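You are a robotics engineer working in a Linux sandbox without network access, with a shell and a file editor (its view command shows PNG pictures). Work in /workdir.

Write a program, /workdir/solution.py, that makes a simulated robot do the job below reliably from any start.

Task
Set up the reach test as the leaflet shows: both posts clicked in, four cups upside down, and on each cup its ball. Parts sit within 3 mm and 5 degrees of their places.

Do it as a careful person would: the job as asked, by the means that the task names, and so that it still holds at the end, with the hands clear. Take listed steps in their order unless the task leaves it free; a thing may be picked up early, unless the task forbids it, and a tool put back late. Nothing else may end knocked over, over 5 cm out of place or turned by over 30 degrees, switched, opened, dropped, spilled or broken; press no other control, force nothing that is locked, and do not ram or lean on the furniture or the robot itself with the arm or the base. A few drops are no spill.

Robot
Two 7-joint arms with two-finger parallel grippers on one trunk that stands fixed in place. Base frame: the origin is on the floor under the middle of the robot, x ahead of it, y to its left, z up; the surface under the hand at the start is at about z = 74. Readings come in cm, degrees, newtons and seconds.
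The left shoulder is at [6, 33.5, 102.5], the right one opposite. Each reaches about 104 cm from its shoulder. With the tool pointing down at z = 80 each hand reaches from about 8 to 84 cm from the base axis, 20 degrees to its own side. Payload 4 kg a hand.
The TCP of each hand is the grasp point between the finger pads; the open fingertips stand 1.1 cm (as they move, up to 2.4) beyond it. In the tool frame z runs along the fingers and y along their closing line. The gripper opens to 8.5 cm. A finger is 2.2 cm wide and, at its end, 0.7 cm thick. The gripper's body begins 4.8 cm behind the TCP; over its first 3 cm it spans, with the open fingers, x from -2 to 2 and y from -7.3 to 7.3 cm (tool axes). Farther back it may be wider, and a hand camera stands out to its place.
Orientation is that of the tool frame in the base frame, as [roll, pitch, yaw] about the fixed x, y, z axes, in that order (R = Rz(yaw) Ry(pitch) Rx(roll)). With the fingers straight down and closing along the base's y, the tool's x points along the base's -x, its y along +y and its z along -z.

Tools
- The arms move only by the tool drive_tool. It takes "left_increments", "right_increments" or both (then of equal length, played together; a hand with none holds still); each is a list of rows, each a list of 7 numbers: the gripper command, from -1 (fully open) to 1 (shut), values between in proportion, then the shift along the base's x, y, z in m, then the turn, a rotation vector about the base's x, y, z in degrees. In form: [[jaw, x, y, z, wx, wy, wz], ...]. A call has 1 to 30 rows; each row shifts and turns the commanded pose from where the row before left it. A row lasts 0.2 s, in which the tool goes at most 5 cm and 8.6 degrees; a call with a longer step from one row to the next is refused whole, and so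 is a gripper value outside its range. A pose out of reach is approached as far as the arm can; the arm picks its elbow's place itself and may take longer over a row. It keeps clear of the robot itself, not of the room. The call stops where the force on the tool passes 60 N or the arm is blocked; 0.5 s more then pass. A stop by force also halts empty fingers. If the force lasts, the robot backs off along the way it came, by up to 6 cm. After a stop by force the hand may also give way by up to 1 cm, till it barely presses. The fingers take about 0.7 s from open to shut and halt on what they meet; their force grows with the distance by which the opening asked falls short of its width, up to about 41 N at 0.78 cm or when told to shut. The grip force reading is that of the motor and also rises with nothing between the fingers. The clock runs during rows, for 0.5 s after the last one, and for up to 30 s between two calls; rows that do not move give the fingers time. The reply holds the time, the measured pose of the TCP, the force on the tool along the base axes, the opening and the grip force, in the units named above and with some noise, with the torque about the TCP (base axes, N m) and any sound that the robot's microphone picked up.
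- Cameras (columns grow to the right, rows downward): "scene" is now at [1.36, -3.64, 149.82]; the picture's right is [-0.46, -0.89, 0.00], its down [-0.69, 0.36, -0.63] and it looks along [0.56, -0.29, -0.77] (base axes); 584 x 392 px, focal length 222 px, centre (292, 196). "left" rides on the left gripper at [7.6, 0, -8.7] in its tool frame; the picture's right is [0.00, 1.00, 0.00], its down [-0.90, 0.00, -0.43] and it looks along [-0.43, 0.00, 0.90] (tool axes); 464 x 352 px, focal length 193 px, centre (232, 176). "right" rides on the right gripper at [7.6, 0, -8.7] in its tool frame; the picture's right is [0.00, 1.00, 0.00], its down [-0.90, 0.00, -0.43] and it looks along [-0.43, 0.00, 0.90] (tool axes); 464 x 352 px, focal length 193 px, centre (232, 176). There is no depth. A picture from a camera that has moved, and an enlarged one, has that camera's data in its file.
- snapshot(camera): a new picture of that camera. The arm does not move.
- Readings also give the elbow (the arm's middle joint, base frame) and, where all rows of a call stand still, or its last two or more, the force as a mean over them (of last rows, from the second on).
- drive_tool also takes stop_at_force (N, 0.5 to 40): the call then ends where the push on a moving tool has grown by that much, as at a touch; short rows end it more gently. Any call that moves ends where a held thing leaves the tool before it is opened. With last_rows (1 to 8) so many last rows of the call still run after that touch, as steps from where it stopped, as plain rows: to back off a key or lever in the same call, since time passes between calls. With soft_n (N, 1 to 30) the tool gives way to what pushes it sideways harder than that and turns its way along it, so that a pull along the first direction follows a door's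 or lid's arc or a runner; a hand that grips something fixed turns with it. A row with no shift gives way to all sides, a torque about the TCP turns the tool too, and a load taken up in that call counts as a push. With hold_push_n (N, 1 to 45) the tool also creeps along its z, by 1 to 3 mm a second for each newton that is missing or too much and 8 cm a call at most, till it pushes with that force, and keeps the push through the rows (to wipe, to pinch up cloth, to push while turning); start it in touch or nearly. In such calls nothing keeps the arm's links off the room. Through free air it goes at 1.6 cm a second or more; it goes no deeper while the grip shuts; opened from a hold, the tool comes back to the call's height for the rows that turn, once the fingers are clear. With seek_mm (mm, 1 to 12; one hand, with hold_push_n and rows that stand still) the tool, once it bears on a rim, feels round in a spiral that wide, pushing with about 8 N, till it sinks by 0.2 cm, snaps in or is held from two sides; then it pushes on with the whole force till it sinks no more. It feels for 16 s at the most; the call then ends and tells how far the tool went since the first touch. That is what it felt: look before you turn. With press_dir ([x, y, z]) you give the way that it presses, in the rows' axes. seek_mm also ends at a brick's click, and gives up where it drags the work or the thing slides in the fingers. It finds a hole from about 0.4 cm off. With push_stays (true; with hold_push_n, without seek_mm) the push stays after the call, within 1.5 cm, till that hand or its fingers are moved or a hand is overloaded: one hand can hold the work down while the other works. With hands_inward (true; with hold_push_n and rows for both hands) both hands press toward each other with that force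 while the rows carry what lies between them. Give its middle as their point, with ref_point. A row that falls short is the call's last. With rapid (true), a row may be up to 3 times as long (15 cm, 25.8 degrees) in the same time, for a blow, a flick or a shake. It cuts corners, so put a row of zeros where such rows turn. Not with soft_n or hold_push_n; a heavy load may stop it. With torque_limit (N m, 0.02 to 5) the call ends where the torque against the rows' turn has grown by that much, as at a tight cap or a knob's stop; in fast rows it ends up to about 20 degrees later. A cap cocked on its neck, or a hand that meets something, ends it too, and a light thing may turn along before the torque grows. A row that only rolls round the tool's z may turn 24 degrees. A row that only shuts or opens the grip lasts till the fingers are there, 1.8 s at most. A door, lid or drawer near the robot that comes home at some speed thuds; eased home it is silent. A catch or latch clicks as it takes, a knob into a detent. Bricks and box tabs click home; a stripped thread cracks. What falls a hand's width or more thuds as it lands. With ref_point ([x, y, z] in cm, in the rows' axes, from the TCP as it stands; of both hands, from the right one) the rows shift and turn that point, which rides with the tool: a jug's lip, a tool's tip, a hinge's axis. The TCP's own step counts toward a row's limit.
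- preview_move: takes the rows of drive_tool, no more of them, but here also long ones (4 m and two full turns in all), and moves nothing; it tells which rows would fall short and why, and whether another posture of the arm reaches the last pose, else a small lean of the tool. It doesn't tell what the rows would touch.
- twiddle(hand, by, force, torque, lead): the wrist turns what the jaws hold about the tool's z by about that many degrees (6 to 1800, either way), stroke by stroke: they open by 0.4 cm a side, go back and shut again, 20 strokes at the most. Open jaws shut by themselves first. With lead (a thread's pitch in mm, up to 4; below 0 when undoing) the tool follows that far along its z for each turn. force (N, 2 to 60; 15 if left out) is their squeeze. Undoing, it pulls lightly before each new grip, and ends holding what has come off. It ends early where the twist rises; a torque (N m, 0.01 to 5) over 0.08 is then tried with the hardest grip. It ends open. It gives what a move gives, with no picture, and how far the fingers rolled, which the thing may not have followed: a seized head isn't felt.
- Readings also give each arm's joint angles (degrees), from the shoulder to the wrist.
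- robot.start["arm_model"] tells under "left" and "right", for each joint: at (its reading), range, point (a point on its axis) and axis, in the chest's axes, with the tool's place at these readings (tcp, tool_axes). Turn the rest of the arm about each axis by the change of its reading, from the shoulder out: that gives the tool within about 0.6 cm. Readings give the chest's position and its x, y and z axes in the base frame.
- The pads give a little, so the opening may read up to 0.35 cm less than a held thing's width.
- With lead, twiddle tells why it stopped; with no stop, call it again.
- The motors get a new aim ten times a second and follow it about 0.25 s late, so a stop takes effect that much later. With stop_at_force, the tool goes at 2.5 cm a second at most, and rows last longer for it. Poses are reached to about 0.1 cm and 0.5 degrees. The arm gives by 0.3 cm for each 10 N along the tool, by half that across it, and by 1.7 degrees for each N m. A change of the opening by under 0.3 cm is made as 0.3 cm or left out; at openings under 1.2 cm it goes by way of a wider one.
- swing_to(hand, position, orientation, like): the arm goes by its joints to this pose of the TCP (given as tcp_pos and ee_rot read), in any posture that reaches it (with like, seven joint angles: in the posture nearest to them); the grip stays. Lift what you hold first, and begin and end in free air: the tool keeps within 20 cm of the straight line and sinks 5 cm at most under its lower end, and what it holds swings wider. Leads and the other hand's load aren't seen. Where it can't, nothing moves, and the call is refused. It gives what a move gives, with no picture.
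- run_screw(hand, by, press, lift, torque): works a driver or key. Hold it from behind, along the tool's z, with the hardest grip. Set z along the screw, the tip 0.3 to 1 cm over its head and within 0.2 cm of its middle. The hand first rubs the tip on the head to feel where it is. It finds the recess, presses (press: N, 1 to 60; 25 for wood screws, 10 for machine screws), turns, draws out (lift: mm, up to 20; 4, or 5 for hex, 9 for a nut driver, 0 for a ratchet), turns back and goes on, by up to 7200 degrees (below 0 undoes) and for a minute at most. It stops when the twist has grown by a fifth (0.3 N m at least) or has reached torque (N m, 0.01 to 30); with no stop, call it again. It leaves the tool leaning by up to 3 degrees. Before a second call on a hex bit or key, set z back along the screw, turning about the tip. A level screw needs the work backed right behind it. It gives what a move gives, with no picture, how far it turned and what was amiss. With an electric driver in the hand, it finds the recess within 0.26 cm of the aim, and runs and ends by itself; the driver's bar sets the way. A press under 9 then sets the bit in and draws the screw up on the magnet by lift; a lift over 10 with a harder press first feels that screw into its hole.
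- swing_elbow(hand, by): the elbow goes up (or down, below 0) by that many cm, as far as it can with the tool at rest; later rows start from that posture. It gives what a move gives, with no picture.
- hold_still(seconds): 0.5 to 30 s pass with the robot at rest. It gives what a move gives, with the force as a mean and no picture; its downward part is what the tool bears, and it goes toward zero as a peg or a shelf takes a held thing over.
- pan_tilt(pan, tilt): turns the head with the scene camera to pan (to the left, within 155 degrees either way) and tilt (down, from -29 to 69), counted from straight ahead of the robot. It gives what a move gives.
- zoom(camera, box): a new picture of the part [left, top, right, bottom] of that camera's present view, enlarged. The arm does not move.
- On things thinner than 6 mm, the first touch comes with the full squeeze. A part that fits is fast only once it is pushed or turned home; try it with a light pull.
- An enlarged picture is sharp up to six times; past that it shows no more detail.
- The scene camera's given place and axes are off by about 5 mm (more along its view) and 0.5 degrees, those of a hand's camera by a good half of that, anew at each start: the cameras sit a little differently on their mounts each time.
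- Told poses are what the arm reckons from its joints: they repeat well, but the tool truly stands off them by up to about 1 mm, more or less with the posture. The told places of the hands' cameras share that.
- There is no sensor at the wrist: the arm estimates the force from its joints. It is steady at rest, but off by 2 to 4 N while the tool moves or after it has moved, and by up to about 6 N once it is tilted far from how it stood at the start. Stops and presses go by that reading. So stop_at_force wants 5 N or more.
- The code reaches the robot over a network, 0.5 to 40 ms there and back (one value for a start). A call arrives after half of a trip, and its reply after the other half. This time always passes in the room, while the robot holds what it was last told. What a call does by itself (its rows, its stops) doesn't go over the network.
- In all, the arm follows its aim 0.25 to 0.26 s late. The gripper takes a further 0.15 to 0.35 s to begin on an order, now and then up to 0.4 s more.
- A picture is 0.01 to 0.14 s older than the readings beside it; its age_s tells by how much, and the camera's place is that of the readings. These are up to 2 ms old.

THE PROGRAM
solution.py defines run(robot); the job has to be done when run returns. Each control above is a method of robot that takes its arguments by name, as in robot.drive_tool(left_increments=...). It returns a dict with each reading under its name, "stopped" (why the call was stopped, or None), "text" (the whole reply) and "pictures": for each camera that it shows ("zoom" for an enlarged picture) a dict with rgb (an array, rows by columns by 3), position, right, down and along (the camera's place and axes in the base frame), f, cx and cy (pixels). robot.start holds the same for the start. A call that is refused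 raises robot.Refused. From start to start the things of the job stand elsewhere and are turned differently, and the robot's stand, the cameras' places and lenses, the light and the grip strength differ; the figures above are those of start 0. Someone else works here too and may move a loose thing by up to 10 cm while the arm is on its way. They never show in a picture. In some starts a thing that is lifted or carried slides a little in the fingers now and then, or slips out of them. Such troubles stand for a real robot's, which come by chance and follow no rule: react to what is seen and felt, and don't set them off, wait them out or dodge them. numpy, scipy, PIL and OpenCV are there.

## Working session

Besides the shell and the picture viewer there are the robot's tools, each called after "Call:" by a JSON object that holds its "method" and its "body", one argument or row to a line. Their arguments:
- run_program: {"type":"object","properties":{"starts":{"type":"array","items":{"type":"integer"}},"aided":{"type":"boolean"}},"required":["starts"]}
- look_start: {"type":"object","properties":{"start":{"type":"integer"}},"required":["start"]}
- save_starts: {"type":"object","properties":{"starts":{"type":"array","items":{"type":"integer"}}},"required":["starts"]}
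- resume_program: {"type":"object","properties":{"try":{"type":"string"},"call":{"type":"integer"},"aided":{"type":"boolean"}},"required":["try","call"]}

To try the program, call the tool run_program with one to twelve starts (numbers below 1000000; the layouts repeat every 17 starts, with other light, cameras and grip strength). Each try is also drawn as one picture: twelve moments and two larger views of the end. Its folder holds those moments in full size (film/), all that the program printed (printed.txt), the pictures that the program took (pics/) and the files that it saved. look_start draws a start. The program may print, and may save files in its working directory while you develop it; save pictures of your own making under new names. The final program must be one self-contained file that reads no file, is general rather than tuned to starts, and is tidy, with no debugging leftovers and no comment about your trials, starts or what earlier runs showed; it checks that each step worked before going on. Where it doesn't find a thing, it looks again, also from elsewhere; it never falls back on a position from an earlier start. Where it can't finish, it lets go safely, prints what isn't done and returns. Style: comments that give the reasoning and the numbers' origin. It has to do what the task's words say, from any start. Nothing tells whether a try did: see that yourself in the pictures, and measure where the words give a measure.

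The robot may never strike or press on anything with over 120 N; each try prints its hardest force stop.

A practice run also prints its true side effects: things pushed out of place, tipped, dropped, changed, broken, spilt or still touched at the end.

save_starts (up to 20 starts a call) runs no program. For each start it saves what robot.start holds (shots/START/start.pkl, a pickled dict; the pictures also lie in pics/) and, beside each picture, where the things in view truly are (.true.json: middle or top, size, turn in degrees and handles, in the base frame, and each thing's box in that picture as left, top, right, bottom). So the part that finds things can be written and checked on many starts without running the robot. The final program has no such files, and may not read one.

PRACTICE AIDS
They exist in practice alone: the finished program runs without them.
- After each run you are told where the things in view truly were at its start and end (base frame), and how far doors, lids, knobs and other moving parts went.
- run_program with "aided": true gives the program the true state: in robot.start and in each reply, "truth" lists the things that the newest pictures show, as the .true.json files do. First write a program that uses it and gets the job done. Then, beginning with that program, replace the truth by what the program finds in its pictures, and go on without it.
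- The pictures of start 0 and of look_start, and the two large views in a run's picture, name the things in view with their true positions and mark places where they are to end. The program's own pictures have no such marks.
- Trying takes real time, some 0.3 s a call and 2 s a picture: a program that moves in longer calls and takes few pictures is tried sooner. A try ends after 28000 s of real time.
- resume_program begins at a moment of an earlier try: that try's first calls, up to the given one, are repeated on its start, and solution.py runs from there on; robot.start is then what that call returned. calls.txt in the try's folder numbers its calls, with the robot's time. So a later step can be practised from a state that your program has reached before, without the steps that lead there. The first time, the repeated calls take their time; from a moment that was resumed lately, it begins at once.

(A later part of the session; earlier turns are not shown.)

```bash
cd /workdir && cat src/00_head.py src/10_kin.py src/15_shapes.py src/20_view.py
```

```text
import re
from collections import namedtuple
from itertools import product

import cv2
import numpy as np
from scipy import ndimage
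from scipy.spatial.distance import cdist
from scipy.spatial.transform import Rotation


# ---------------------------------------------------------------- small geometry

def unit(v):
    v = np.asarray(v, float)
    return v / np.maximum(np.linalg.norm(v, axis=-1, keepdims=True), 1e-12)


def turn(rotvec):
    """Rotation matrix of a rotation vector in degrees."""
    return Rotation.from_rotvec(np.asarray(rotvec, float), degrees=True).as_matrix()


def turn_between(a, b):
    """Rotation vector (degrees, base axes) that takes orientation a to b."""
    return Rotation.from_matrix(b @ np.swapaxes(a, -1, -2)).as_rotvec(degrees=True)


def about(axis, degrees):
    """Rotation matrices about x (0), y (1) or z (2) for an array of angles."""
    t = np.radians(np.asarray(degrees, float))
    m = np.zeros(t.shape + (3, 3))
    i, j = (axis + 1) % 3, (axis + 2) % 3
    m[..., axis, axis] = 1
    m[..., i, i] = m[..., j, j] = np.cos(t)
    m[..., j, i] = np.sin(t)
    m[..., i, j] = -np.sin(t)
    return m


def pose(position, rotation=np.eye(3)):
    """4 x 4 pose, or an array of them."""
    position, rotation = np.asarray(position, float), np.asarray(rotation, float)
    m = np.zeros(np.broadcast_shapes(position.shape[:-1], rotation.shape[:-2]) + (4, 4))
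    m[..., :3, :3], m[..., :3, 3], m[..., 3, 3] = rotation, position, 1
    return m


def shifted(p, by):
    p = np.array(p)
    p[..., :3, 3] += by
    return p


def apply(p, points):
    """Points (n x 3) given in the frame of pose(s) p, in the outer frame."""
    return np.asarray(points, float) @ np.swapaxes(p[..., :3, :3], -1, -2) + p[..., None, :3, 3]


def differ(a, b, cm, degrees):
    """Whether two poses are farther apart than this."""
    return (np.linalg.norm(a[:3, 3] - b[:3, 3]) > cm
            or np.linalg.norm(turn_between(a[:3, :3], b[:3, :3])) > degrees)


def wrap(degrees, period=360):
    return (np.asarray(degrees) + period / 2) % period - period / 2


def angle(a, b):
    return np.degrees(np.arccos(np.clip(np.sum(unit(a) * unit(b), -1), -1, 1)))


def heading_of(v):
    return np.degrees(np.arctan2(v[1], v[0]))


UP = np.array([0.0, 0.0, 1.0])
POINT_DOWN = np.diag([-1.0, 1.0, -1.0])     # fingers down, camera on the robot's side


# ---------------------------------------------------------------- arm kinematics

class Arm:
    """Shoulder, elbow and wrist of one arm, from robot.start["arm_model"].

    The joints' side offsets (under 0.7 cm) are left out: this model only chooses postures and
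    judges clearances; the robot itself solves for the exact pose.
    """

    def __init__(self, model, chest):
        points, axes = np.array(model["point"]), unit(model["axis"])
        tcp, tool = np.array(model["tcp"]), np.array(model["tool_axes"]).T
        for j, at in enumerate(model["at"]):    # unwind to all-zero readings: arm straight up
            back = turn(-at * axes[j])
            points[j + 1:] = (points[j + 1:] - points[j]) @ back.T + points[j]
            axes[j + 1:] = axes[j + 1:] @ back.T
            tcp, tool = back @ (tcp - points[j]) + points[j], back @ tool
        self.sign = np.sign(axes.sum(1))
        self.shoulder = points[1] + chest
        self.upper, self.fore, self.hand = np.diff([points[1, 2], points[3, 2], points[5, 2], tcp[2]])
        self.tool = np.round(tool)
        self.low, self.high = np.array(model["range"], float).T
        # Keep joints 2, 4 and 6 bent, off their singular postures, and the camera off the forearm.
        self.low[1::2], self.high[5] = (2, 20, 4), 112

    def forward(self, q):
        """Elbow, wrist and tool pose for joint readings q (... x 7)."""
        a = np.asarray(q, float) * self.sign
        r = about(2, a[..., 0]) @ about(1, a[..., 1])
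        elbow = self.shoulder + self.upper * r[..., 2]
        r = r @ about(2, a[..., 2]) @ about(1, a[..., 3])
        wrist = elbow + self.fore * r[..., 2]
        r = r @ about(2, a[..., 4]) @ about(1, a[..., 5]) @ about(2, a[..., 6])
        return elbow, wrist, pose(wrist + self.hand * r[..., 2], r @ self.tool)

    def _circle(self, wrist):
        line = unit(wrist - self.shoulder)
        top = unit(UP - line * line[..., 2:])
        return line, top, np.cross(top, line)

    def swivel(self, q):
        """Where the elbow is on its circle: 0 at the top, positive to the left."""
        elbow, wrist, _ = self.forward(q)
        _, top, left = self._circle(wrist)
        out = elbow - self.shoulder
        return np.degrees(np.arctan2(np.sum(out * left, -1), np.sum(out * top, -1)))

    def inverse(self, tool, swivel):
        """Joint readings for tool pose(s), with joints 2, 4 and 6 bent forward; NaN out of reach."""
        wrist = tool[..., :3, 3] - self.hand * tool[..., :3, 2]
        reach = np.linalg.norm(wrist - self.shoulder, axis=-1, keepdims=True)
        line, top, left = self._circle(wrist)
        along = (self.upper ** 2 - self.fore ** 2 + reach ** 2) / (2 * reach)
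        radius = np.sqrt(np.maximum(self.upper ** 2 - along ** 2, 0))
        s = np.radians(np.asarray(swivel, float))[..., None]
        upper = along * line + radius * (np.cos(s) * top + np.sin(s) * left)
        angles, r = [], np.eye(3)
        for link in (upper, wrist - self.shoulder - upper, tool[..., :3, 2]):
            v = unit(np.einsum("...ji,...j->...i", r, link))
            angles += [np.degrees(np.arctan2(v[..., 1], v[..., 0])), angle(v, UP)]
            r = r @ about(2, angles[-2]) @ about(1, angles[-1])
        rest = np.swapaxes(r, -1, -2) @ tool[..., :3, :3] @ self.tool.T
        angles.append(np.degrees(np.arctan2(rest[..., 1, 0], rest[..., 0, 0])))
        return np.where(radius > 0, np.stack(angles, -1) * self.sign, np.nan)

    def slack(self, q):
        """Degrees left to the nearest end of a joint's range (-99 out of reach)."""
        return np.nan_to_num(np.minimum(q - self.low, self.high - q).min(-1), nan=-99)


# ---------------------------------------------------------------- the kit (cm, measured in pictures)

def lathe(profile, at=(0, 0), sides=48):
    """Corners of a convex solid of revolution from (radius, z) pairs."""
    a = np.arange(sides) * 2 * np.pi / sides
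    return np.concatenate([np.c_[at[0] + r * np.cos(a), at[1] + r * np.sin(a), np.full(sides, z)]
                           for r, z in profile])


def square(profile, at=(0, 0), bevel=0.06):
    """Corners of a square bar with bevelled edges from (half width, z) pairs."""
    return np.array([[at[0] + i * (r - bevel * k), at[1] + j * (r - bevel * (1 - k)), z]
                     for r, z in profile for i in (-1, 1) for j in (-1, 1) for k in (0, 1)])


class Shape:
    """A part as it stands when placed, z up. Its origin is the point on its axis where it is
    gripped, `foot` above its lower end; the heights that are given count from that end.

    solids: convex pieces of what shows in the part's colour; bulk: (radius, from, to) cylinders that
    enclose it; twins: the turns that leave it alike; rests: the tilts in which it can rest on the
    table; seat: where the next part stands on it; waist: where it is gripped when its top is down;
    width: the most that it measures between the pads; depth: how far the fingertips reach past its
    axis; squeeze: how much less than its width the fingers are asked for (None: shut); give: the
    share by which it then flattens.
    """

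    def __init__(self, kind, solids, bulk, twins, rests, foot, seat, waist, width, depth, squeeze=None, give=0.0):
        self.kind, self.rests, self.foot, self.seat, self.waist = kind, rests, foot, seat - foot, waist - foot
        self.width, self.depth, self.squeeze, self.give = width, depth, squeeze, give
        self.twins = pose(np.zeros(3), twins.reshape(-1, 3, 3))
        self.solids = [solid - foot * UP for solid in solids]
        self.bulk = np.array(bulk, float) - [0, foot, foot]
        self.lip = [lathe([(2.42, 0), (2.5, 0.08), (2.42, 0.16)]) - foot * UP] if kind == "cup" else []
        self.hull = np.concatenate(self.solids + self.lip)

    def span(self, in_hand):
        """Its width between the 2.2 cm wide pads, when it lies so in the tool frame."""
        x, y, z = apply(in_hand, self.hull).T
        return np.ptp(y[(np.abs(x) < 1.1) & (z < fingertip(self.width))])

    def held(self, place, tool):
        """Its pose in the tool frame. A ball has no axis, so it is given the tool's."""
        in_hand = np.linalg.inv(tool) @ place
        return pose(in_hand[:3, 3], POINT_DOWN) if self.kind == "ball" else in_hand

    def resting(self, xy, level, heading=0.0, tilt=0.0, roll=0.0):
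        r = about(2, heading) @ about(1, tilt) @ about(2, roll)
        return pose([xy[0], xy[1], level - (self.hull @ r[2]).min()], r)

    def distance(self, place, points):
        local = (points - place[:3, 3]) @ place[:3, :3]
        if self.kind == "ball":
            return np.linalg.norm(local, axis=-1) - self.foot
        radius, z = np.hypot(local[..., 0], local[..., 1]), local[..., 2]
        return np.min([box_distance(radius - r, np.maximum(low - z, z - high))
                       for r, low, high in self.bulk], 0)

    def spheres(self):
        """(x, y, z, radius) rows that cover the part."""
        if self.kind == "ball":
            return np.array([[0, 0, 0, self.foot]])
        rings = lathe([(r - 0.3, z) for r, low, high in self.bulk for z in (low + 0.2, high - 0.2)], sides=8)
        return np.c_[rings, np.full(len(rings), 0.5)]


def box_distance(*beyond):
    """Signed distance to a box, from how far points lie beyond its faces along each axis."""
    beyond = np.array(beyond)
    return np.linalg.norm(np.maximum(beyond, 0), axis=0) + np.minimum(beyond.max(0), 0)


def post_shape(h):
    """A 2 cm peg, a 2.4 cm shank, a 5.4 cm disc and a cone that centres the cup. Lying, it rests on
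    the disc's rim and the peg's end."""
    return Shape("post",
                 [square([(0.86, 0), (1.0, 0.15), (1.0, 1.25)], bevel=0.0),
                  square([(1.13, 1.25), (1.19, 1.31), (1.19, h - 1.1)]),
                  lathe([(2.36, h - 1.31), (2.69, h - 1.1), (2.69, h - 0.8)]),
                  lathe([(2.1, h - 0.8), (1.69, h)])],
                 [(1.6, 0, h - 1.4), (2.7, h - 1.4, h - 0.8), (2.1, h - 0.8, h)], about(2, (0, 90, 180, 270)),
                 rests=(0, 90 - np.degrees(np.arctan(1.7 / (h - 1.25))), 180),
                 foot=h - 0.95, seat=h - 0.8, waist=h / 2 - 0.9, width=5.38, depth=1.5)


def slants(rolls, leans):
    """Rolls x leans of turns: the top tipped toward -x, then turned about z."""
    return about(2, rolls)[:, None] @ about(1, -np.asarray(leans))


ROLLS = np.arange(0, 360, 15)
SHORT_POST, TALL_POST = post_shape(5.2), post_shape(8.6)
# The ball sinks about 0.1 cm into the dimple in the 4.5 cm cup's bottom.
CUP = Shape("cup",
            [lathe([(np.interp(z, (0.1, 1.5, 3, 4.27, 4.42, 4.5), (2.23, 2.07, 1.82, 1.57, 1.5, 1.3)), z)
                    for z in np.arange(0.1, 4.55, 0.1)])],
            [(2.5, 0, 0.3), (2.25, 0.3, 1.5), (2.05, 1.5, 3), (1.85, 3, 4.5)], about(2, ROLLS),
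            rests=(0, 102, 180), foot=3.2, seat=4.4, waist=3.0, width=4.2, depth=1.0, squeeze=0.38, give=0.05)
BALL = Shape("ball",
             [lathe([(2 * np.sin(a), 2 - 2 * np.cos(a)) for a in np.linspace(0, np.pi, 21)], sides=40)],
             [(2, 0, 4)], slants(ROLLS, range(-30, 61, 15)),
             rests=(0,), foot=2.0, seat=4.0, waist=2.0, width=4.0, depth=1.15, squeeze=0.9, give=0.14)

TABLE_LEVEL = 74.0      # as told; the calibration refines it
# The plate's frame: origin in the middle of its top, x away from the ruler, y to the left.
PLATE_HALF, PLATE_THICK, SOCKET_DEPTH = (7.0, 11.0), 1.2, 1.22
SOCKETS, BOSSES = [(3.3, 2.6), (3.3, -7.8)], [(-3.3, 7.8), (-3.3, -2.6)]
PLATE_SLAB = np.array([[i * PLATE_HALF[0], j * PLATE_HALF[1], z]
                       for i in (-1, 1) for j in (-1, 1) for z in (0, -PLATE_THICK)])
PLATE_BLUE = ([square([(1.38, 0.0), (1.44, 0.06), (1.44, 1.17), (1.38, 1.23)], at) for at in SOCKETS]
              + [lathe([(2.05, -0.03), (1.79, 0.68)], at) for at in BOSSES])


class Part:
    def __init__(self, name, shape, colour, seat):
        self.name, self.shape, self.colour = name, shape, colour
        self.seat = seat        # a place on the plate, or the part that it stands on
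        self.pose = None        # where it was last seen
        self.placed = False
        self.redone = 0         # how often it was found out of its place
        self.troubles = 0       # how often a step with it failed
        self.shoves = 0         # how often it was pushed

    def goal(self, plate):
        if isinstance(self.seat, Part):
            return self.seat.goal(plate) @ pose((self.seat.shape.seat + self.shape.foot) * UP)
        return plate @ pose([*self.seat, self.shape.foot])

    def look(self, place, view):
        """Its solids and their colours from this view: a cup's lip and inside are pale."""
        shape, colours = self.shape, alike(self.colour)
        if shape.lip and (view.pose[:3, 3] - place[:3, 3]) @ place[:3, 2] < -shape.foot:
            return shape.solids + shape.lip, colours + ("pale",)
        return shape.solids, colours


def leaflet_steps():
    """The parts in the order of the leaflet's steps 2 to 6."""
    tall = Part("tall post", TALL_POST, "blue", SOCKETS[1])
    short = Part("short post", SHORT_POST, "blue", SOCKETS[0])
    cups = {colour: Part(colour + " cup", CUP, colour, seat) for colour, seat in
            (("yellow", short), ("black", tall), ("red", BOSSES[0]), ("purple", BOSSES[1]))}
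    balls = [Part(colour + " ball", BALL, colour, cups[cup]) for colour, cup in
             (("blue", "yellow"), ("pink", "black"), ("white", "red"), ("yellow", "purple"))]
    return [tall, short, *cups.values(), *balls]


# ---------------------------------------------------------------- the robot's bulk

FULL_OPEN = 8.53
CAMERA = pose([7.6, 0, -8.7], np.array([[0, 1, 0], [-0.903, 0, -0.43], [-0.43, 0, 0.903]]).T)


def fingertip(opening):
    """How far the tips stand beyond the TCP: they swing on 5.7 cm links, from 1.1 when open."""
    return np.sqrt(5.715 ** 2 - (opening / 2 - 0.5) ** 2) - 3.23


def hand_spheres(opening):
    """(x, y, z, radius) rows, tool frame, that cover the hand as the other hand's camera sees it."""
    y, tip = opening / 2, fingertip(opening)
    side = [(x, y + 0.35, tip - 0.33, 0.37) for x in (-0.8, -0.27, 0.27, 0.8)]                  # pad
    side += [(x, y + 0.6, tip - z, 0.65) for x in (-0.55, 0.55) for z in (1.1, 1.9, 2.7, 3.5)]
    for t in np.linspace(0, 1, 5):                                                              # links
        side += [(x, y + 2.4 + t * (3.5 - y), tip - 5.2 - 4.5 * t, 1.0) for x in (-0.6, 0.6)]
        side += [(x, y + 0.8 + t * (0.5 - y), tip - 4.4 - t * (3.1 + tip), 0.9) for x in (-1.1, 0, 1.1)]
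    side += [(0, 1.2, -6.8, 2.1), (0, 2.6, -8.6, 2.1),                                          # palm
             (-4.6, 0.8, -9.6, 2.0), (-4.6, 0.8, -11, 2.0), (5.9, 3, -15.2, 1.9)]               # boxes
    middle = [(8.1, 0, -9.9, 2.1), (5.2, 0, -11.4, 1.0), (5.9, 0, -15.2, 1.9)]                  # cameras
    middle += [(0, 0, z, 4.0) for z in (-12.5, -15.5, -19, -23, -27)]                           # wrist
    return np.r_[side, np.array(side) * [1, -1, 1, 1], middle]


def arm_spheres(arm, q):
    """Centres (... x n x 3) and radii of spheres that cover the links from the upper arm to the wrist."""
    elbow, wrist, _ = arm.forward(q)
    centres = ([arm.shoulder + t * (elbow - arm.shoulder) for t in (0.2, 0.4, 0.6, 0.8)]
               + [elbow + t * (wrist - elbow) for t in (0, 0.25, 0.5, 0.75, 1)])
    return np.stack(centres, -2), np.array([5.5, 5.5, 5.5, 6.5, 8.0, 6.5, 5.0, 5.0, 6.0])


# ---------------------------------------------------------------- pictures

# Hue (degrees), saturation and value ranges, once a camera's gains make the table top WOOD.
WOOD = np.array([180, 155, 119]) / 255
COLOURS = {
    "blue": [((190, 235), (0.27, 1), (0.08, 9))],
    "red": [((-8, 14), (0.3, 1), (0.15, 9))],
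    "pink": [((-40, -8), (0.25, 1), (0.2, 9))],
    "purple": [((250, 312), (0.25, 1), (0.1, 9))],
    "yellow": [((37, 65), (0.6, 1), (0.2, 9)), ((30, 65), (0.8, 1), (0.2, 9))],
    "white": [((36, 110), (0, 0.23), (0.45, 9))],
    "black": [((-45, 315), (0, 0.5), (0, 0.24)), ((10, 60), (0.25, 1), (0, 0.33))],     # it mirrors the wood
    "pale": [((-45, 315), (0, 0.19), (0, 9))],
    "grey": [((-45, 315), (0, 0.13), (0.28, 0.66))],
    "wood": [((22, 44), (0.21, 0.56), (0.27, 9))],
}


def alike(colour):
    """The colours that a part's rim may show: in the light from the wood, pink turns red."""
    return ("pink", "red") if colour in ("pink", "red") else (colour,)


def sample(image, uv):
    """Bilinear samples of an image at pixel positions (... x 2); NaN outside it."""
    flat = uv.reshape(-1, 2).astype(np.float32)
    padded = np.resize(flat, (-(-len(flat) // 1024) or 1, 1024, 2))     # remap wants a small grid
    out = cv2.remap(image, padded, None, cv2.INTER_LINEAR, borderValue=(np.nan,) * 3)
    return out.reshape((-1,) + image.shape[2:])[:len(flat)].reshape(uv.shape[:-1] + image.shape[2:])


class View:
    """One picture with its camera: `told` as the robot gives it, `pose` with the mount's error."""

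    def __init__(self, picture, gain=1.0, mount=np.eye(4)):
        axes = np.stack([picture["right"], picture["down"], picture["along"]], 1)
        self.told = pose(picture["position"], Rotation.from_matrix(axes).as_matrix())
        self.pose = self.told @ mount
        self.f, self.centre = picture["f"], np.array([picture["cx"], picture["cy"]]) - 0.5
        self.rgb = cv2.GaussianBlur(np.float32(picture["rgb"] * (gain / 255)), (0, 0), 0.8)
        self.size = np.array(self.rgb.shape[1::-1])
        self.hidden = np.zeros(self.rgb.shape[:2], np.uint8)    # where something is in the way
        self._hsv = cv2.cvtColor(self.rgb, cv2.COLOR_RGB2HSV)
        self._hsv[..., 0] = wrap(self._hsv[..., 0] - 135) + 135
        self._masks = {}

    def mask(self, colour):
        if colour not in self._masks:
            self._masks[colour] = np.float32(np.any([cv2.inRange(self._hsv, *np.array(bounds, float).T)
                                                     for bounds in COLOURS[colour]], 0))
        return self._masks[colour]

    def pixels(self, in_camera):
        return self.centre + self.f * in_camera[..., :2] / np.maximum(in_camera[..., 2:], 0.5)

    def project(self, points):
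        return self.pixels((np.asarray(points, float) - self.pose[:3, 3]) @ self.pose[:3, :3])

    def on_level(self, uv, z):
        """Where the pixels' rays meet the level z."""
        uv = np.asarray(uv, float)
        ray = np.concatenate([(uv - self.centre) / self.f, np.ones_like(uv[..., :1])], -1)
        ray = ray @ self.pose[:3, :3].T
        return self.pose[:3, 3] + ray * (z - self.pose[2, 3]) / np.minimum(ray[..., 2:], -1e-3)

    def silhouette(self, solids, place, grow=0.0):
        """Mask of the pixels that convex solids at this place cover, grown by `grow` cm."""
        out = np.zeros(self.hidden.shape, np.uint8)
        for solid in solids:
            local = apply(np.linalg.inv(self.pose) @ place, solid)
            local = local[local[:, 2] > 0.5]
            if len(local) > 2:
                hull = cv2.convexHull(np.int32(np.round(self.pixels(local))))
                cv2.fillConvexPoly(out, hull, 1)
                if grow:
                    width = min(int(2 * grow * self.f / local[:, 2].mean()) + 1, 200)
                    cv2.polylines(out, [hull], True, 1, width)
        return out

    def hide_spheres(self, centres, radii):
        local = (centres - self.pose[:3, 3]) @ self.pose[:3, :3]
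        across = unit(np.cross(local, UP + 1e-3))
        frames = np.stack([across, np.cross(unit(local), across), unit(local)], 1)
        for rim in local[:, None] + radii[:, None, None] * lathe([(1.05, 0)], sides=16) @ frames:
            if rim[:, 2].min() > 1:
                cv2.fillConvexPoly(self.hidden, np.int32(self.pixels(rim)), 1)

    def outline(self, solids, in_camera, spacing=4.0):
        """Points (model frame) along the silhouette of convex solids, and their outward normals."""
        hulls = []
        for solid in solids:
            uv = np.float32(self.pixels(apply(in_camera, solid)))
            order = cv2.convexHull(uv, returnPoints=False)[:, 0]
            corners, step = uv[order], np.roll(uv[order], -1, 0) - uv[order]
            hulls.append((solid[order], corners, step, unit(step[:, ::-1] * [1, -1])))
        points, normals = [], []
        for k, (vertices, corners, step, outward) in enumerate(hulls):
            run = np.r_[0, np.cumsum(np.linalg.norm(step, axis=1))]
            at = np.interp(np.linspace(0, run[-1], int(np.clip(run[-1] / spacing, 12, 300)), False)
                           + 1e-3, run, np.arange(len(run)))
            side = np.minimum(at.astype(int), len(corners) - 1)
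            part = (at - side)[:, None]
            uv = corners[side] + part * step[side]
            keep = np.ones(len(uv), bool)
            for _, other, _, out in hulls[:k] + hulls[k + 1:]:
                keep &= (uv @ out.T - np.sum(other * out, 1)).max(1) > 0.3
            points.append((vertices[side] * (1 - part) + np.roll(vertices, -1, 0)[side] * part)[keep])
            normals.append(outward[side][keep])
        return np.concatenate(points), np.concatenate(normals)

    def edges(self, colours, uv, normals, reach, scale):
        """How far along each normal the colours end (pixels, NaN if not within reach), and
        whether the place can be seen at all. `scale` is in pixels to a cm."""
        t = np.arange(-reach - 4.0, reach + 5)
        shown = np.where(self.hidden, np.float32(np.nan), np.max([self.mask(c) for c in colours], 0))
        inside = sample(shown, uv[:, None] + t[:, None] * normals[:, None])
        drop = np.nan_to_num(ndimage.correlate1d(inside, [1, 1, 1, 1, 0, -1, -1, -1, -1])[:, 4:-4]) / 4
        best = np.argmax(drop - 0.3 * np.abs(t[4:-4]) / reach, 1)
        rows = np.arange(len(uv))
        # Sheen and shade move the mask's border by up to 1 mm; the edge is the steepest step near it.
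        blur = 1.5 + 0.06 * scale
        around = np.arange(-np.ceil(2 * blur) - 1, np.ceil(2 * blur) + 1.1, 0.5)
        near = t[4:-4][best][:, None] + around
        rgb = sample(self.rgb, uv[:, None] + near[..., None] * normals[:, None])
        step = np.nan_to_num(np.linalg.norm(rgb[:, 4:] - rgb[:, :-4], axis=-1))
        peak = np.argmax((step * np.exp(-(around[2:-2] / blur) ** 2 / 2))[:, 2:-2], 1) + 2
        weight = np.maximum(step - 0.6 * step[rows, peak][:, None], 0) + 1e-9
        weight *= np.abs(np.arange(step.shape[1]) - peak[:, None]) <= 4
        offset = np.sum(weight * near[:, 2:-2], 1) / weight.sum(1)
        return np.where(drop[rows, best] > 0.6, offset, np.nan), np.isfinite(inside[:, reach:reach + 9]).all(1)

    def rim(self, uv, normals, reach):
        """As edges(), but blind to colour: the whole outline is shifted and grown till it meets the
        most sharp steps."""
        t = np.arange(-reach - 8.0, reach + 9)
        spots = uv[:, None] + t[:, None] * normals[:, None]
        hidden = ~(sample(np.float32(self.hidden), spots) == 0)
        rgb = np.log(np.nan_to_num(sample(self.rgb, spots)) + 0.05)
        step = np.linalg.norm(ndimage.gaussian_filter(rgb, (0.7, 0.7, 0), order=(0, 1, 0)), axis=-1)
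        # Against the steps around it, grain and soft shadows count about 1, a rim 2 to 4.
        sharp = step / (ndimage.uniform_filter1d(step, 17) + 0.002)
        sharp[ndimage.maximum_filter1d(hidden, 5)] = 0
        side, rows = np.linspace(-reach, reach, min(2 * reach + 1, 41)), np.arange(len(uv))
        moves = np.array([m for m in product(side, side, side[np.abs(side) <= reach / 4]) if np.hypot(*m[:2]) <= reach])
        at = np.clip(np.rint(moves @ np.c_[normals, np.ones(len(uv))].T), -reach, reach).astype(int) + reach + 8
        near = at[np.minimum(sharp, 2.5)[rows, at].sum(1).argmax()][:, None] + np.arange(-3, 4)
        peak = near[rows, sharp[rows[:, None], near].argmax(1)]
        before, top, after = (step[rows, peak + k] for k in (-1, 0, 1))
        offset = t[peak] + np.clip((after - before) / np.maximum(4 * top - 2 * before - 2 * after, 1e-9), -1, 1)
        return np.where(sharp[rows, peak] > 1.6, offset, np.nan), ~hidden[:, reach + 4:reach + 13].any(1)


def fit(views, solids, colours, in_camera, spread, reach, start=0.0):
    """Fit a model's silhouette to the edges of its colours, in one or several views.

    in_camera(x, view) gives the model's pose in that camera for parameters x, which are expected
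    within `spread` of zero. Edges are first sought `reach` cm around, then ever nearer.
    Returns x, the share of the visible outline that lies on an edge, and the share that is visible.
    """
    spread = np.asarray(spread, float)
    x, support = np.zeros(len(spread)) + start, 0.0
    # The white ball takes on the hue and shade of all around it, so it has no colour to go by.
    # Sheen hides the colour at the rims of cups and balls; only the blue parts are matt.
    rounds = [(cm, colours != ("white",)) for cm in (reach, *np.geomspace(reach, 0.1, 5))]
    if colours[0] not in ("blue", "white"):
        rounds += [(0.3, False)] * ("pale" in colours) + [(0.15, False), (0.1, False)]
    for cm, by_colour in rounds:
        matches, visible, total = [], 0, 0
        for view in views:
            place = in_camera(x, view)
            points, normals = view.outline(solids, place)
            local = apply(place, points)
            uv, scale = view.pixels(local), view.f / max(np.median(local[:, 2]), 1)
            window = int(np.clip(cm * scale, 3, 90))
            offset, seen = (view.edges(colours, uv, normals, window + 2, scale) if by_colour
                            else view.rim(uv, normals, window))
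            visible, total = visible + seen.sum(), total + len(seen)
            ok = np.isfinite(offset)
            matches.append((view, points[ok], normals[ok], np.sum(uv * normals, 1)[ok] + offset[ok],
                            np.full(ok.sum(), window / 4), np.full(ok.sum(), max(1.2, 0.09 * scale))))

        def misses(x):
            return np.concatenate([np.sum(v.pixels(apply(in_camera(x, v), p)) * n, 1) - at
                                   for v, p, n, at, _, _ in matches])

        noise = np.concatenate([m[4] for m in matches])
        for _ in range(3):
            miss = misses(x)
            slope = np.stack([(misses(x + d) - miss) * 1e3 for d in np.diag(spread) / 1e3], 1)
            # Cauchy weights; neighbouring points err alike, so 4 of them count as one.
            weight = 1 / (noise ** 2 + miss ** 2) / 4
            x = x - spread * np.linalg.solve(slope.T * weight @ slope + np.eye(len(x)),
                                             slope.T @ (weight * miss) + x / spread)
        if cm < 0.11:
            on_edge = np.abs(misses(x)) < np.concatenate([m[5] for m in matches])
            support = max(support, min(on_edge.sum() / max(visible, 1), 1.0))
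            if support < 0.3 and "pale" not in colours:     # the plate is pale too
                break       # it isn't there, and chance edges mustn't make it seem so
    return x, support, visible / max(total, 1)


def nudge(x):
    """Pose from three shifts (cm) and three turns (degrees)."""
    return pose(x[:3], turn(x[3:6]))


def table_gain(picture, level):
    """Gains that turn this camera's view of the table top into WOOD."""
    view = View(picture)
    ahead = [[x, y, level] for x in range(30, 76) for y in range(-40, 31)]
    rgb = sample(view.rgb, view.project(ahead))
    r, g, b = rgb.T
    return WOOD / np.median(rgb[(r > 1.15 * b) & (g > 0.7 * r) & (g > 1.08 * b) & (r > 0.15)], 0)
```

```bash
cd /workdir && cat src/30_room.py src/35_find.py src/40_robot.py
```

```text
# ---------------------------------------------------------------- the room

CELL = 0.25
GRID = np.stack(np.meshgrid(np.arange(10, 120, CELL), np.arange(-80, 70, CELL), indexing="ij"), -1)


def from_above(views, image_of, z):
    """A mask of each view redrawn on GRID at height z; later views fill in what earlier ones miss."""
    points = np.dstack([GRID, np.full(GRID.shape[:2], z)])
    out = np.full(GRID.shape[:2], np.nan)
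    for view in views:
        out = np.where(np.isnan(out), sample(np.float32(image_of(view)), view.project(points)), out)
    return out > 0.5


def at_cells(grid, xy):
    return sample(np.float32(grid), (xy[..., ::-1] - GRID[0, 0, ::-1]) / CELL)


def opened(mask, kernel):
    return cv2.morphologyEx(np.uint8(mask), cv2.MORPH_OPEN, np.uint8(kernel)) > 0


def patches(mask, area):
    """The connected patches of a GRID mask that are larger than `area` cm2."""
    count, labels, stats, _ = cv2.connectedComponentsWithStats(np.uint8(mask))
    return [labels == k for k in range(1, count) if stats[k, cv2.CC_STAT_AREA] * CELL ** 2 > area]


def filled(mask):
    return cv2.fillConvexPoly(np.zeros(mask.shape, np.uint8),
                              cv2.convexHull(cv2.findNonZero(np.uint8(mask))), 1) > 0


class Prism:
    """An obstacle with a footprint on GRID, a height and a lean away from the robot."""

    def __init__(self, footprint, level, height, lean=0.0):
        self.level, self.height, self.slope = level, height, np.tan(np.radians(lean))
        spacing = (CELL * np.cos(np.radians(lean)), CELL)
        self.across = np.float32(ndimage.distance_transform_edt(~footprint, spacing)
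                                 if footprint.any() else np.full(footprint.shape, 99))

    def distance(self, points):
        height = points[..., 2] - self.level
        across = at_cells(self.across, points[..., :2] - height[..., None] * [self.slope, 0])
        return box_distance(np.nan_to_num(across, nan=99), height - self.height)


class Room:
    """The table, the walls beside and behind it and what stands on it, from the head's pictures."""

    def __init__(self, views, level, plate=None):
        self.level, self.plate = level, plate
        wood = opened(from_above(views, lambda view: view.mask("wood"), level), np.ones((3, 3)))
        self.wood = np.any(patches(wood, 40), 0)
        self.table = filled(self.wood)
        # A wall rises from the table's right edge and one from its far edge: each edge is the
        # tangent, facing about that way, that passes nearest to the table's middle.
        spots = GRID[self.table][::7]
        self.walls = []
        for heading in (-90, 0):
            normals = about(2, heading + np.arange(-15, 15.1, 0.5))[:, :2, 0]
            extent = (spots @ normals.T).max(0)
            k = np.argmin(extent - normals @ spots.mean(0))
            self.walls.append((normals[k], extent[k]))
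        # What hides the wood for 30 x 10 cm, in the table's far half, is a leaflet on its stand:
        # 27 cm high, it leans back by about 30 degrees.
        covered = self._unexplained(views) & (GRID[..., 0] > spots[:, 0].mean())
        covered &= GRID @ self.walls[0][0] < self.walls[0][1]
        bars = [cv2.fillConvexPoly(np.zeros((91, 131), np.uint8),
                                   np.int32(cv2.boxPoints(((65, 45), (120, 40), heading))), 1)
                for heading in range(-24, 25, 4)]
        self.leaflets = np.any([opened(covered, bar) for bar in bars], 0)
        self.prisms = [Prism(self.leaflets, level, 28, lean=30)]

    def _unexplained(self, views):
        return ~self.wood & ~from_above(views, lambda view: view.hidden, self.level)

    def add_clutter(self, views):
        """Map all else that the views show on the table, outside their hidden areas."""
        free = self.table & ~self.leaflets
        # The grey ball holder is 1 cm high; the other kit's loose parts stay under 5 cm.
        grey = from_above(views, lambda view: view.mask("grey") * (view.hidden == 0), self.level + 1)
        flat = np.zeros_like(free)
        for patch in patches(opened(grey & free, np.ones((4, 4))), 15):
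            flat |= filled(patch)
        other = free & self._unexplained(views) & ~ndimage.binary_dilation(flat, iterations=7)
        self.prisms[1:] = [Prism(flat, self.level, 1.1), Prism(opened(other, np.ones((5, 5))), self.level, 5)]

    def plate_distance(self, points):
        local = (points - self.plate[:3, 3]) @ self.plate[:3, :3]
        x, y, z = np.moveaxis(local, -1, 0)
        return np.min([box_distance(abs(x) - PLATE_HALF[0], abs(y) - PLATE_HALF[1], z)]
                      + [box_distance(np.hypot(x - u, y - v) - 2.05, z - (1.25 if (u, v) in SOCKETS else 0.7))
                         for u, v in SOCKETS + BOSSES], 0)

    def distance(self, points):
        """From points to all but the table top and the kit's parts."""
        return np.min([extent - points[..., :2] @ normal for normal, extent in self.walls]
                      + [prism.distance(points) for prism in self.prisms]
                      + ([] if self.plate is None else [self.plate_distance(points)]), 0)

    def floor(self, point):
        """The level that a loose part at this point rests on."""
        on_plate = (np.abs(apply(np.linalg.inv(self.plate), [point])[0, :2]) < PLATE_HALF).all()
        return self.level + PLATE_THICK * on_plate

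    def open_table(self, points):
        """Whether a loose part can be there; what seems to lie behind a leaflet's foot is print."""
        table = self.table | np.roll(self.table, -10, 0)    # a part may overhang the near edge by 2.5 cm
        return at_cells(table & ~self.leaflets, points[..., :2]) > 0.5


# ---------------------------------------------------------------- finding things

def fit_resting(view, solids, colours, place, reach):
    """Refine the pose of a resting thing: it may have slid and turned, but hardly risen or tipped."""
    def moved(x):
        return pose(place[:3, 3] + x[:3], turn(x[3:]) @ place[:3, :3])

    x, support, visible = fit([view], solids, colours, lambda x, view: np.linalg.inv(view.pose) @ moved(x),
                              [reach, reach, 0.2 * reach, 2 * reach, 2 * reach, 15], reach)
    return moved(x), support, visible


def find_plate(view, level):
    """The plate, by its four blue seats on grey. Its ruler faces the worker."""
    top = level + PLATE_THICK
    blue = np.float32(from_above([view], lambda v: v.mask("blue"), top + 0.6))
    grey = np.float32(from_above([view], lambda v: v.mask("grey"), top))
    offsets = np.stack(np.mgrid[-56:57, -56:57], -1) * CELL
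    best = (0, None)
    for heading in range(-45, 46, 3):
        local = offsets @ about(2, heading)[:2, :2]
        gap = np.linalg.norm(local[:, :, None] - (SOCKETS + BOSSES), axis=-1).min(-1)
        seats, slab = gap < 1.7, (gap > 2.6) & (np.abs(local) < PLATE_HALF).all(-1)
        score = cv2.filter2D(blue, -1, seats / seats.sum()) * cv2.filter2D(grey, -1, slab / slab.sum())
        cell = np.unravel_index(score.argmax(), score.shape)
        if score[cell] > best[0]:
            best = (score[cell], pose([*GRID[cell], top], about(2, heading)))
    if best[0] < 0.25:
        return None
    place, support, _ = fit_resting(view, PLATE_BLUE, ("blue",), best[1], 0.6)
    level_place = pose(view.on_level(view.project(place[:3, 3]), top), about(2, heading_of(place[:3, 0])))
    return level_place if support > 0.5 else None


def slide(view, part, place, box):
    """Slide the part's silhouette, its origin within a box (left, top, width, height), to where it
    has the part's colours inside and others in a ring around: (score up to 1, pose)."""
    solids, colours = part.look(place, view)
    inside = view.silhouette(solids, place)
    ring = view.silhouette(solids, place, 0.5) - inside
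    mouth = view.silhouette(solids[len(part.shape.solids):], place)
    wall = inside - mouth
    if not (wall.any() and ring.any()):
        return 0.0, place
    x, y, w, h = cv2.boundingRect(ring)
    origin = view.project(place[:3, 3]) - [x, y]
    cut = np.float32([[1, 0, int(origin[0]) - box[0]], [0, 1, int(origin[1]) - box[1]]])
    share = min(mouth.sum() / inside.sum(), 0.6)
    scores = 0
    for colour, area, weight in ((part.colour, wall, 1 - share), ("pale", mouth, share), (part.colour, ring, -1)):
        if weight:
            votes = cv2.warpAffine((2 * view.mask(colour) - 1) * (view.hidden == 0), cut, (box[2] + w, box[3] + h))
            scores += weight / 2 / area.sum() * cv2.matchTemplate(votes, np.float32(area[y:y + h, x:x + w]), cv2.TM_CCORR)
    _, score, _, at = cv2.minMaxLoc(scores)
    return score, pose(view.on_level(np.add(at, box[:2]) + origin % 1, place[2, 3]), place[:3, :3])


def find_part(view, part, room):
    """The best match for a loose part in any of its ways to rest: (quality from 0 to 1, pose)."""
    shape = part.shape
    pixels = np.dstack(np.indices(view.hidden.shape)[::-1])
    possible = (view.hidden == 0) & room.open_table(view.on_level(pixels, room.level + 2))
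    _, _, stats, middles = cv2.connectedComponentsWithStats(np.uint8(view.mask(part.colour) * possible))
    matches = []
    for stat, middle in zip(stats[1:], middles[1:]):
        spot = view.on_level(middle, room.level + 2)
        scale = view.f / np.linalg.norm(spot - view.pose[:3, 3])
        # Seen into its mouth, a cup shows only a sliver of its colour, up to 2 cm off its middle.
        least, margin = (0.5, int(2 * scale)) if shape is CUP else (3, 0)
        if stat[cv2.CC_STAT_AREA] < least * scale ** 2:
            continue
        box = stat[:4] + margin * np.array([-1, -1, 2, 2])
        for tilt in shape.rests:
            lying = 0 < tilt < 180
            for heading in range(0, 360, 15) if lying else (0, 30, 60) if shape.kind == "post" else (0,):
                matches.append(slide(view, part, shape.resting(spot, room.floor(spot), heading, tilt), box))
    results = [(0.0, None)]
    for score, place in sorted(matches, key=lambda match: -match[0])[:6]:
        place, support, visible = fit_resting(view, *part.look(place, view), place, 0.6)
        if score + support > 1 and visible > 0.35 and room.open_table(place[:3, 3]):
            results.append(((score + support) / 2, place))
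    return max(results, key=lambda result: result[0])


# ---------------------------------------------------------------- the robot

class Trouble(Exception):
    """A step didn't work; the message tells what was seen or felt."""


class Refusal(Trouble):
    """The robot refused a call; nothing has moved."""


class Lost(Trouble):
    """A part wasn't found anywhere on the table."""


class Link:
    """The robot's controls, and its newest readings."""

    def __init__(self, robot):
        self.robot, self.readings = robot, dict(robot.start)
        self.clicks = 0

    def call(self, control, **arguments):
        try:
            reply = getattr(self.robot, control)(**arguments)
        except self.robot.Refused as refusal:
            raise Refusal(f"{control} was refused: {refusal}") from refusal
        self.readings.update(reply)
        self.clicks += bool(re.search(r"heard:.*(snap|click)", reply.get("text", "")))
        return reply


class Camera:
    """A camera with its colour gains and, once calibrated, the error of its mount."""

    def __init__(self, link, name, carrier=lambda: np.eye(4)):
        self.link, self.name, self.carrier = link, name, carrier
        picture = link.readings["pictures"][name]
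        self.gain, self.mount = table_gain(picture, TABLE_LEVEL), np.eye(4)
        self._remember(picture)

    def _remember(self, picture):
        self.whole = View(picture)
        self.offset = np.linalg.inv(self.carrier()) @ self.whole.told

    def snapshot(self):
        picture = self.link.call("snapshot", camera=self.name)["pictures"][self.name]
        self._remember(picture)
        return View(picture, self.gain, self.mount)

    def zoom(self, points, margin):
        """An enlarged picture of these points and `margin` cm around them."""
        local = apply(np.linalg.inv(self.carrier() @ self.offset @ self.mount), points)
        size, border = self.whole.size, margin * self.whole.f / max(np.median(local[:, 2]), 1)
        uv = self.whole.pixels(local)
        low, high = np.clip([uv.min(0) - border, uv.max(0) + border], 0, size)
        box = size * np.clip(((high - low) / size).max(), 1 / 6, 1)
        corner = np.clip((low + high - box) / 2, 0, size - box)
        reply = self.link.call("zoom", camera=self.name, box=np.r_[corner, corner + box].tolist())
        return View(reply["pictures"]["zoom"], self.gain, self.mount)


class Hand:
    def __init__(self, link, side):
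        self.link, self.side = link, side
        self.outward = 1 if side == "left" else -1
        self.arm = Arm(link.readings["arm_model"][side], np.array(link.readings["chest position"]))
        self.camera = Camera(link, side, lambda: self.tool)
        self.asked = FULL_OPEN
        self.part = None        # what it holds
        self.in_hand = None     # that part's pose in the tool frame

    def read(self, name):
        return np.array(self.link.readings[f"{self.side}_{name}"], float)

    @property
    def tool(self):
        return pose(self.read("tcp_pos"), Rotation.from_euler("xyz", self.read("ee_rot"), True).as_matrix())

    @property
    def joints(self):
        return self.read("joint angles")

    @property
    def opening(self):
        return float(self.read("grip_width"))

    @property
    def grips(self):
        """Whether something keeps the fingers apart."""
        return self.opening > max(self.asked + 0.08, 1.5)

    def bulk(self):
        """Spheres (tool frame) that cover the hand and what it holds."""
        spheres = hand_spheres(self.opening)
        if self.part is None:
            return spheres
        load = self.part.shape.spheres()
        return np.r_[spheres, np.c_[apply(self.in_hand, load[:, :3]), load[:, 3]]]

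    def drive(self, rows=1, shift=(0, 0, 0), spin=(0, 0, 0), **options):
        """Equal rows that add up to this shift (cm) and turn (degrees)."""
        row = [1 - 2 * self.asked / FULL_OPEN, *np.divide(shift, 100 * rows), *np.divide(spin, rows)]
        return self.link.call("drive_tool", **{self.side + "_increments": [list(map(float, row))] * rows},
                              **options)

    def line(self, target, step=2.0, **options):
        """Move straight to a pose, `step` cm a row; returns why it stopped short, if it did."""
        tool = self.tool
        shift, spin = target[:3, 3] - tool[:3, 3], turn_between(tool[:3, :3], target[:3, :3])
        rows = int(np.clip(np.ceil(max(np.linalg.norm(shift) / step, np.linalg.norm(spin) / 5)), 1, 30))
        return self.drive(rows, shift, spin, **options)["stopped"]

    def move(self, target, step=2.0, **options):
        """A straight move that is meant to touch nothing. After a push the commanded pose lags
        behind the measured one, so the rest of the way may need a second go."""
        for _ in range(3):
            stopped = self.line(target, step, **options)
            short = np.linalg.norm(self.tool[:3, 3] - target[:3, 3])
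            if stopped or short < 0.12:
                break
        if stopped or short > 0.4:
            raise Trouble(f"the {self.side} hand ended {short:.1f} cm short ({stopped or 'not stopped'})")

    def height(self, over):
        return self.tool[2, 3] - over[2, 3]

    def swing(self, target, joints):
        stopped = self.link.call(
            "swing_to", hand=self.side, position=target[:3, 3].tolist(), like=joints.tolist(),
            orientation=Rotation.from_matrix(target[:3, :3]).as_euler("xyz", True).tolist())["stopped"]
        if stopped:
            raise Trouble(f"the {self.side} arm's swing was stopped: {stopped}")

    def grip(self, width):
        self.asked = float(np.clip(width, 0, FULL_OPEN))
        self.drive()

    def take(self, part):
        """Close the fingers on a part. Cups and balls are shells that crack at about 25 N, so they
        first get 5 to 14 N; where that is little, the gripper's least step, 0.3 cm, adds 6 to 11 N."""
        shape, in_hand = part.shape, part.shape.held(part.pose, self.tool)
        self.grip(shape.span(in_hand) - shape.squeeze if shape.squeeze else 0)
        if shape.squeeze and self.grips and self.read("grip_force") < 10.5:
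            self.grip(self.asked - 0.31)
        if not self.grips:
            raise Trouble(f"the fingers closed to {self.opening:.1f} cm")
        self.part, self.in_hand = part, in_hand
```

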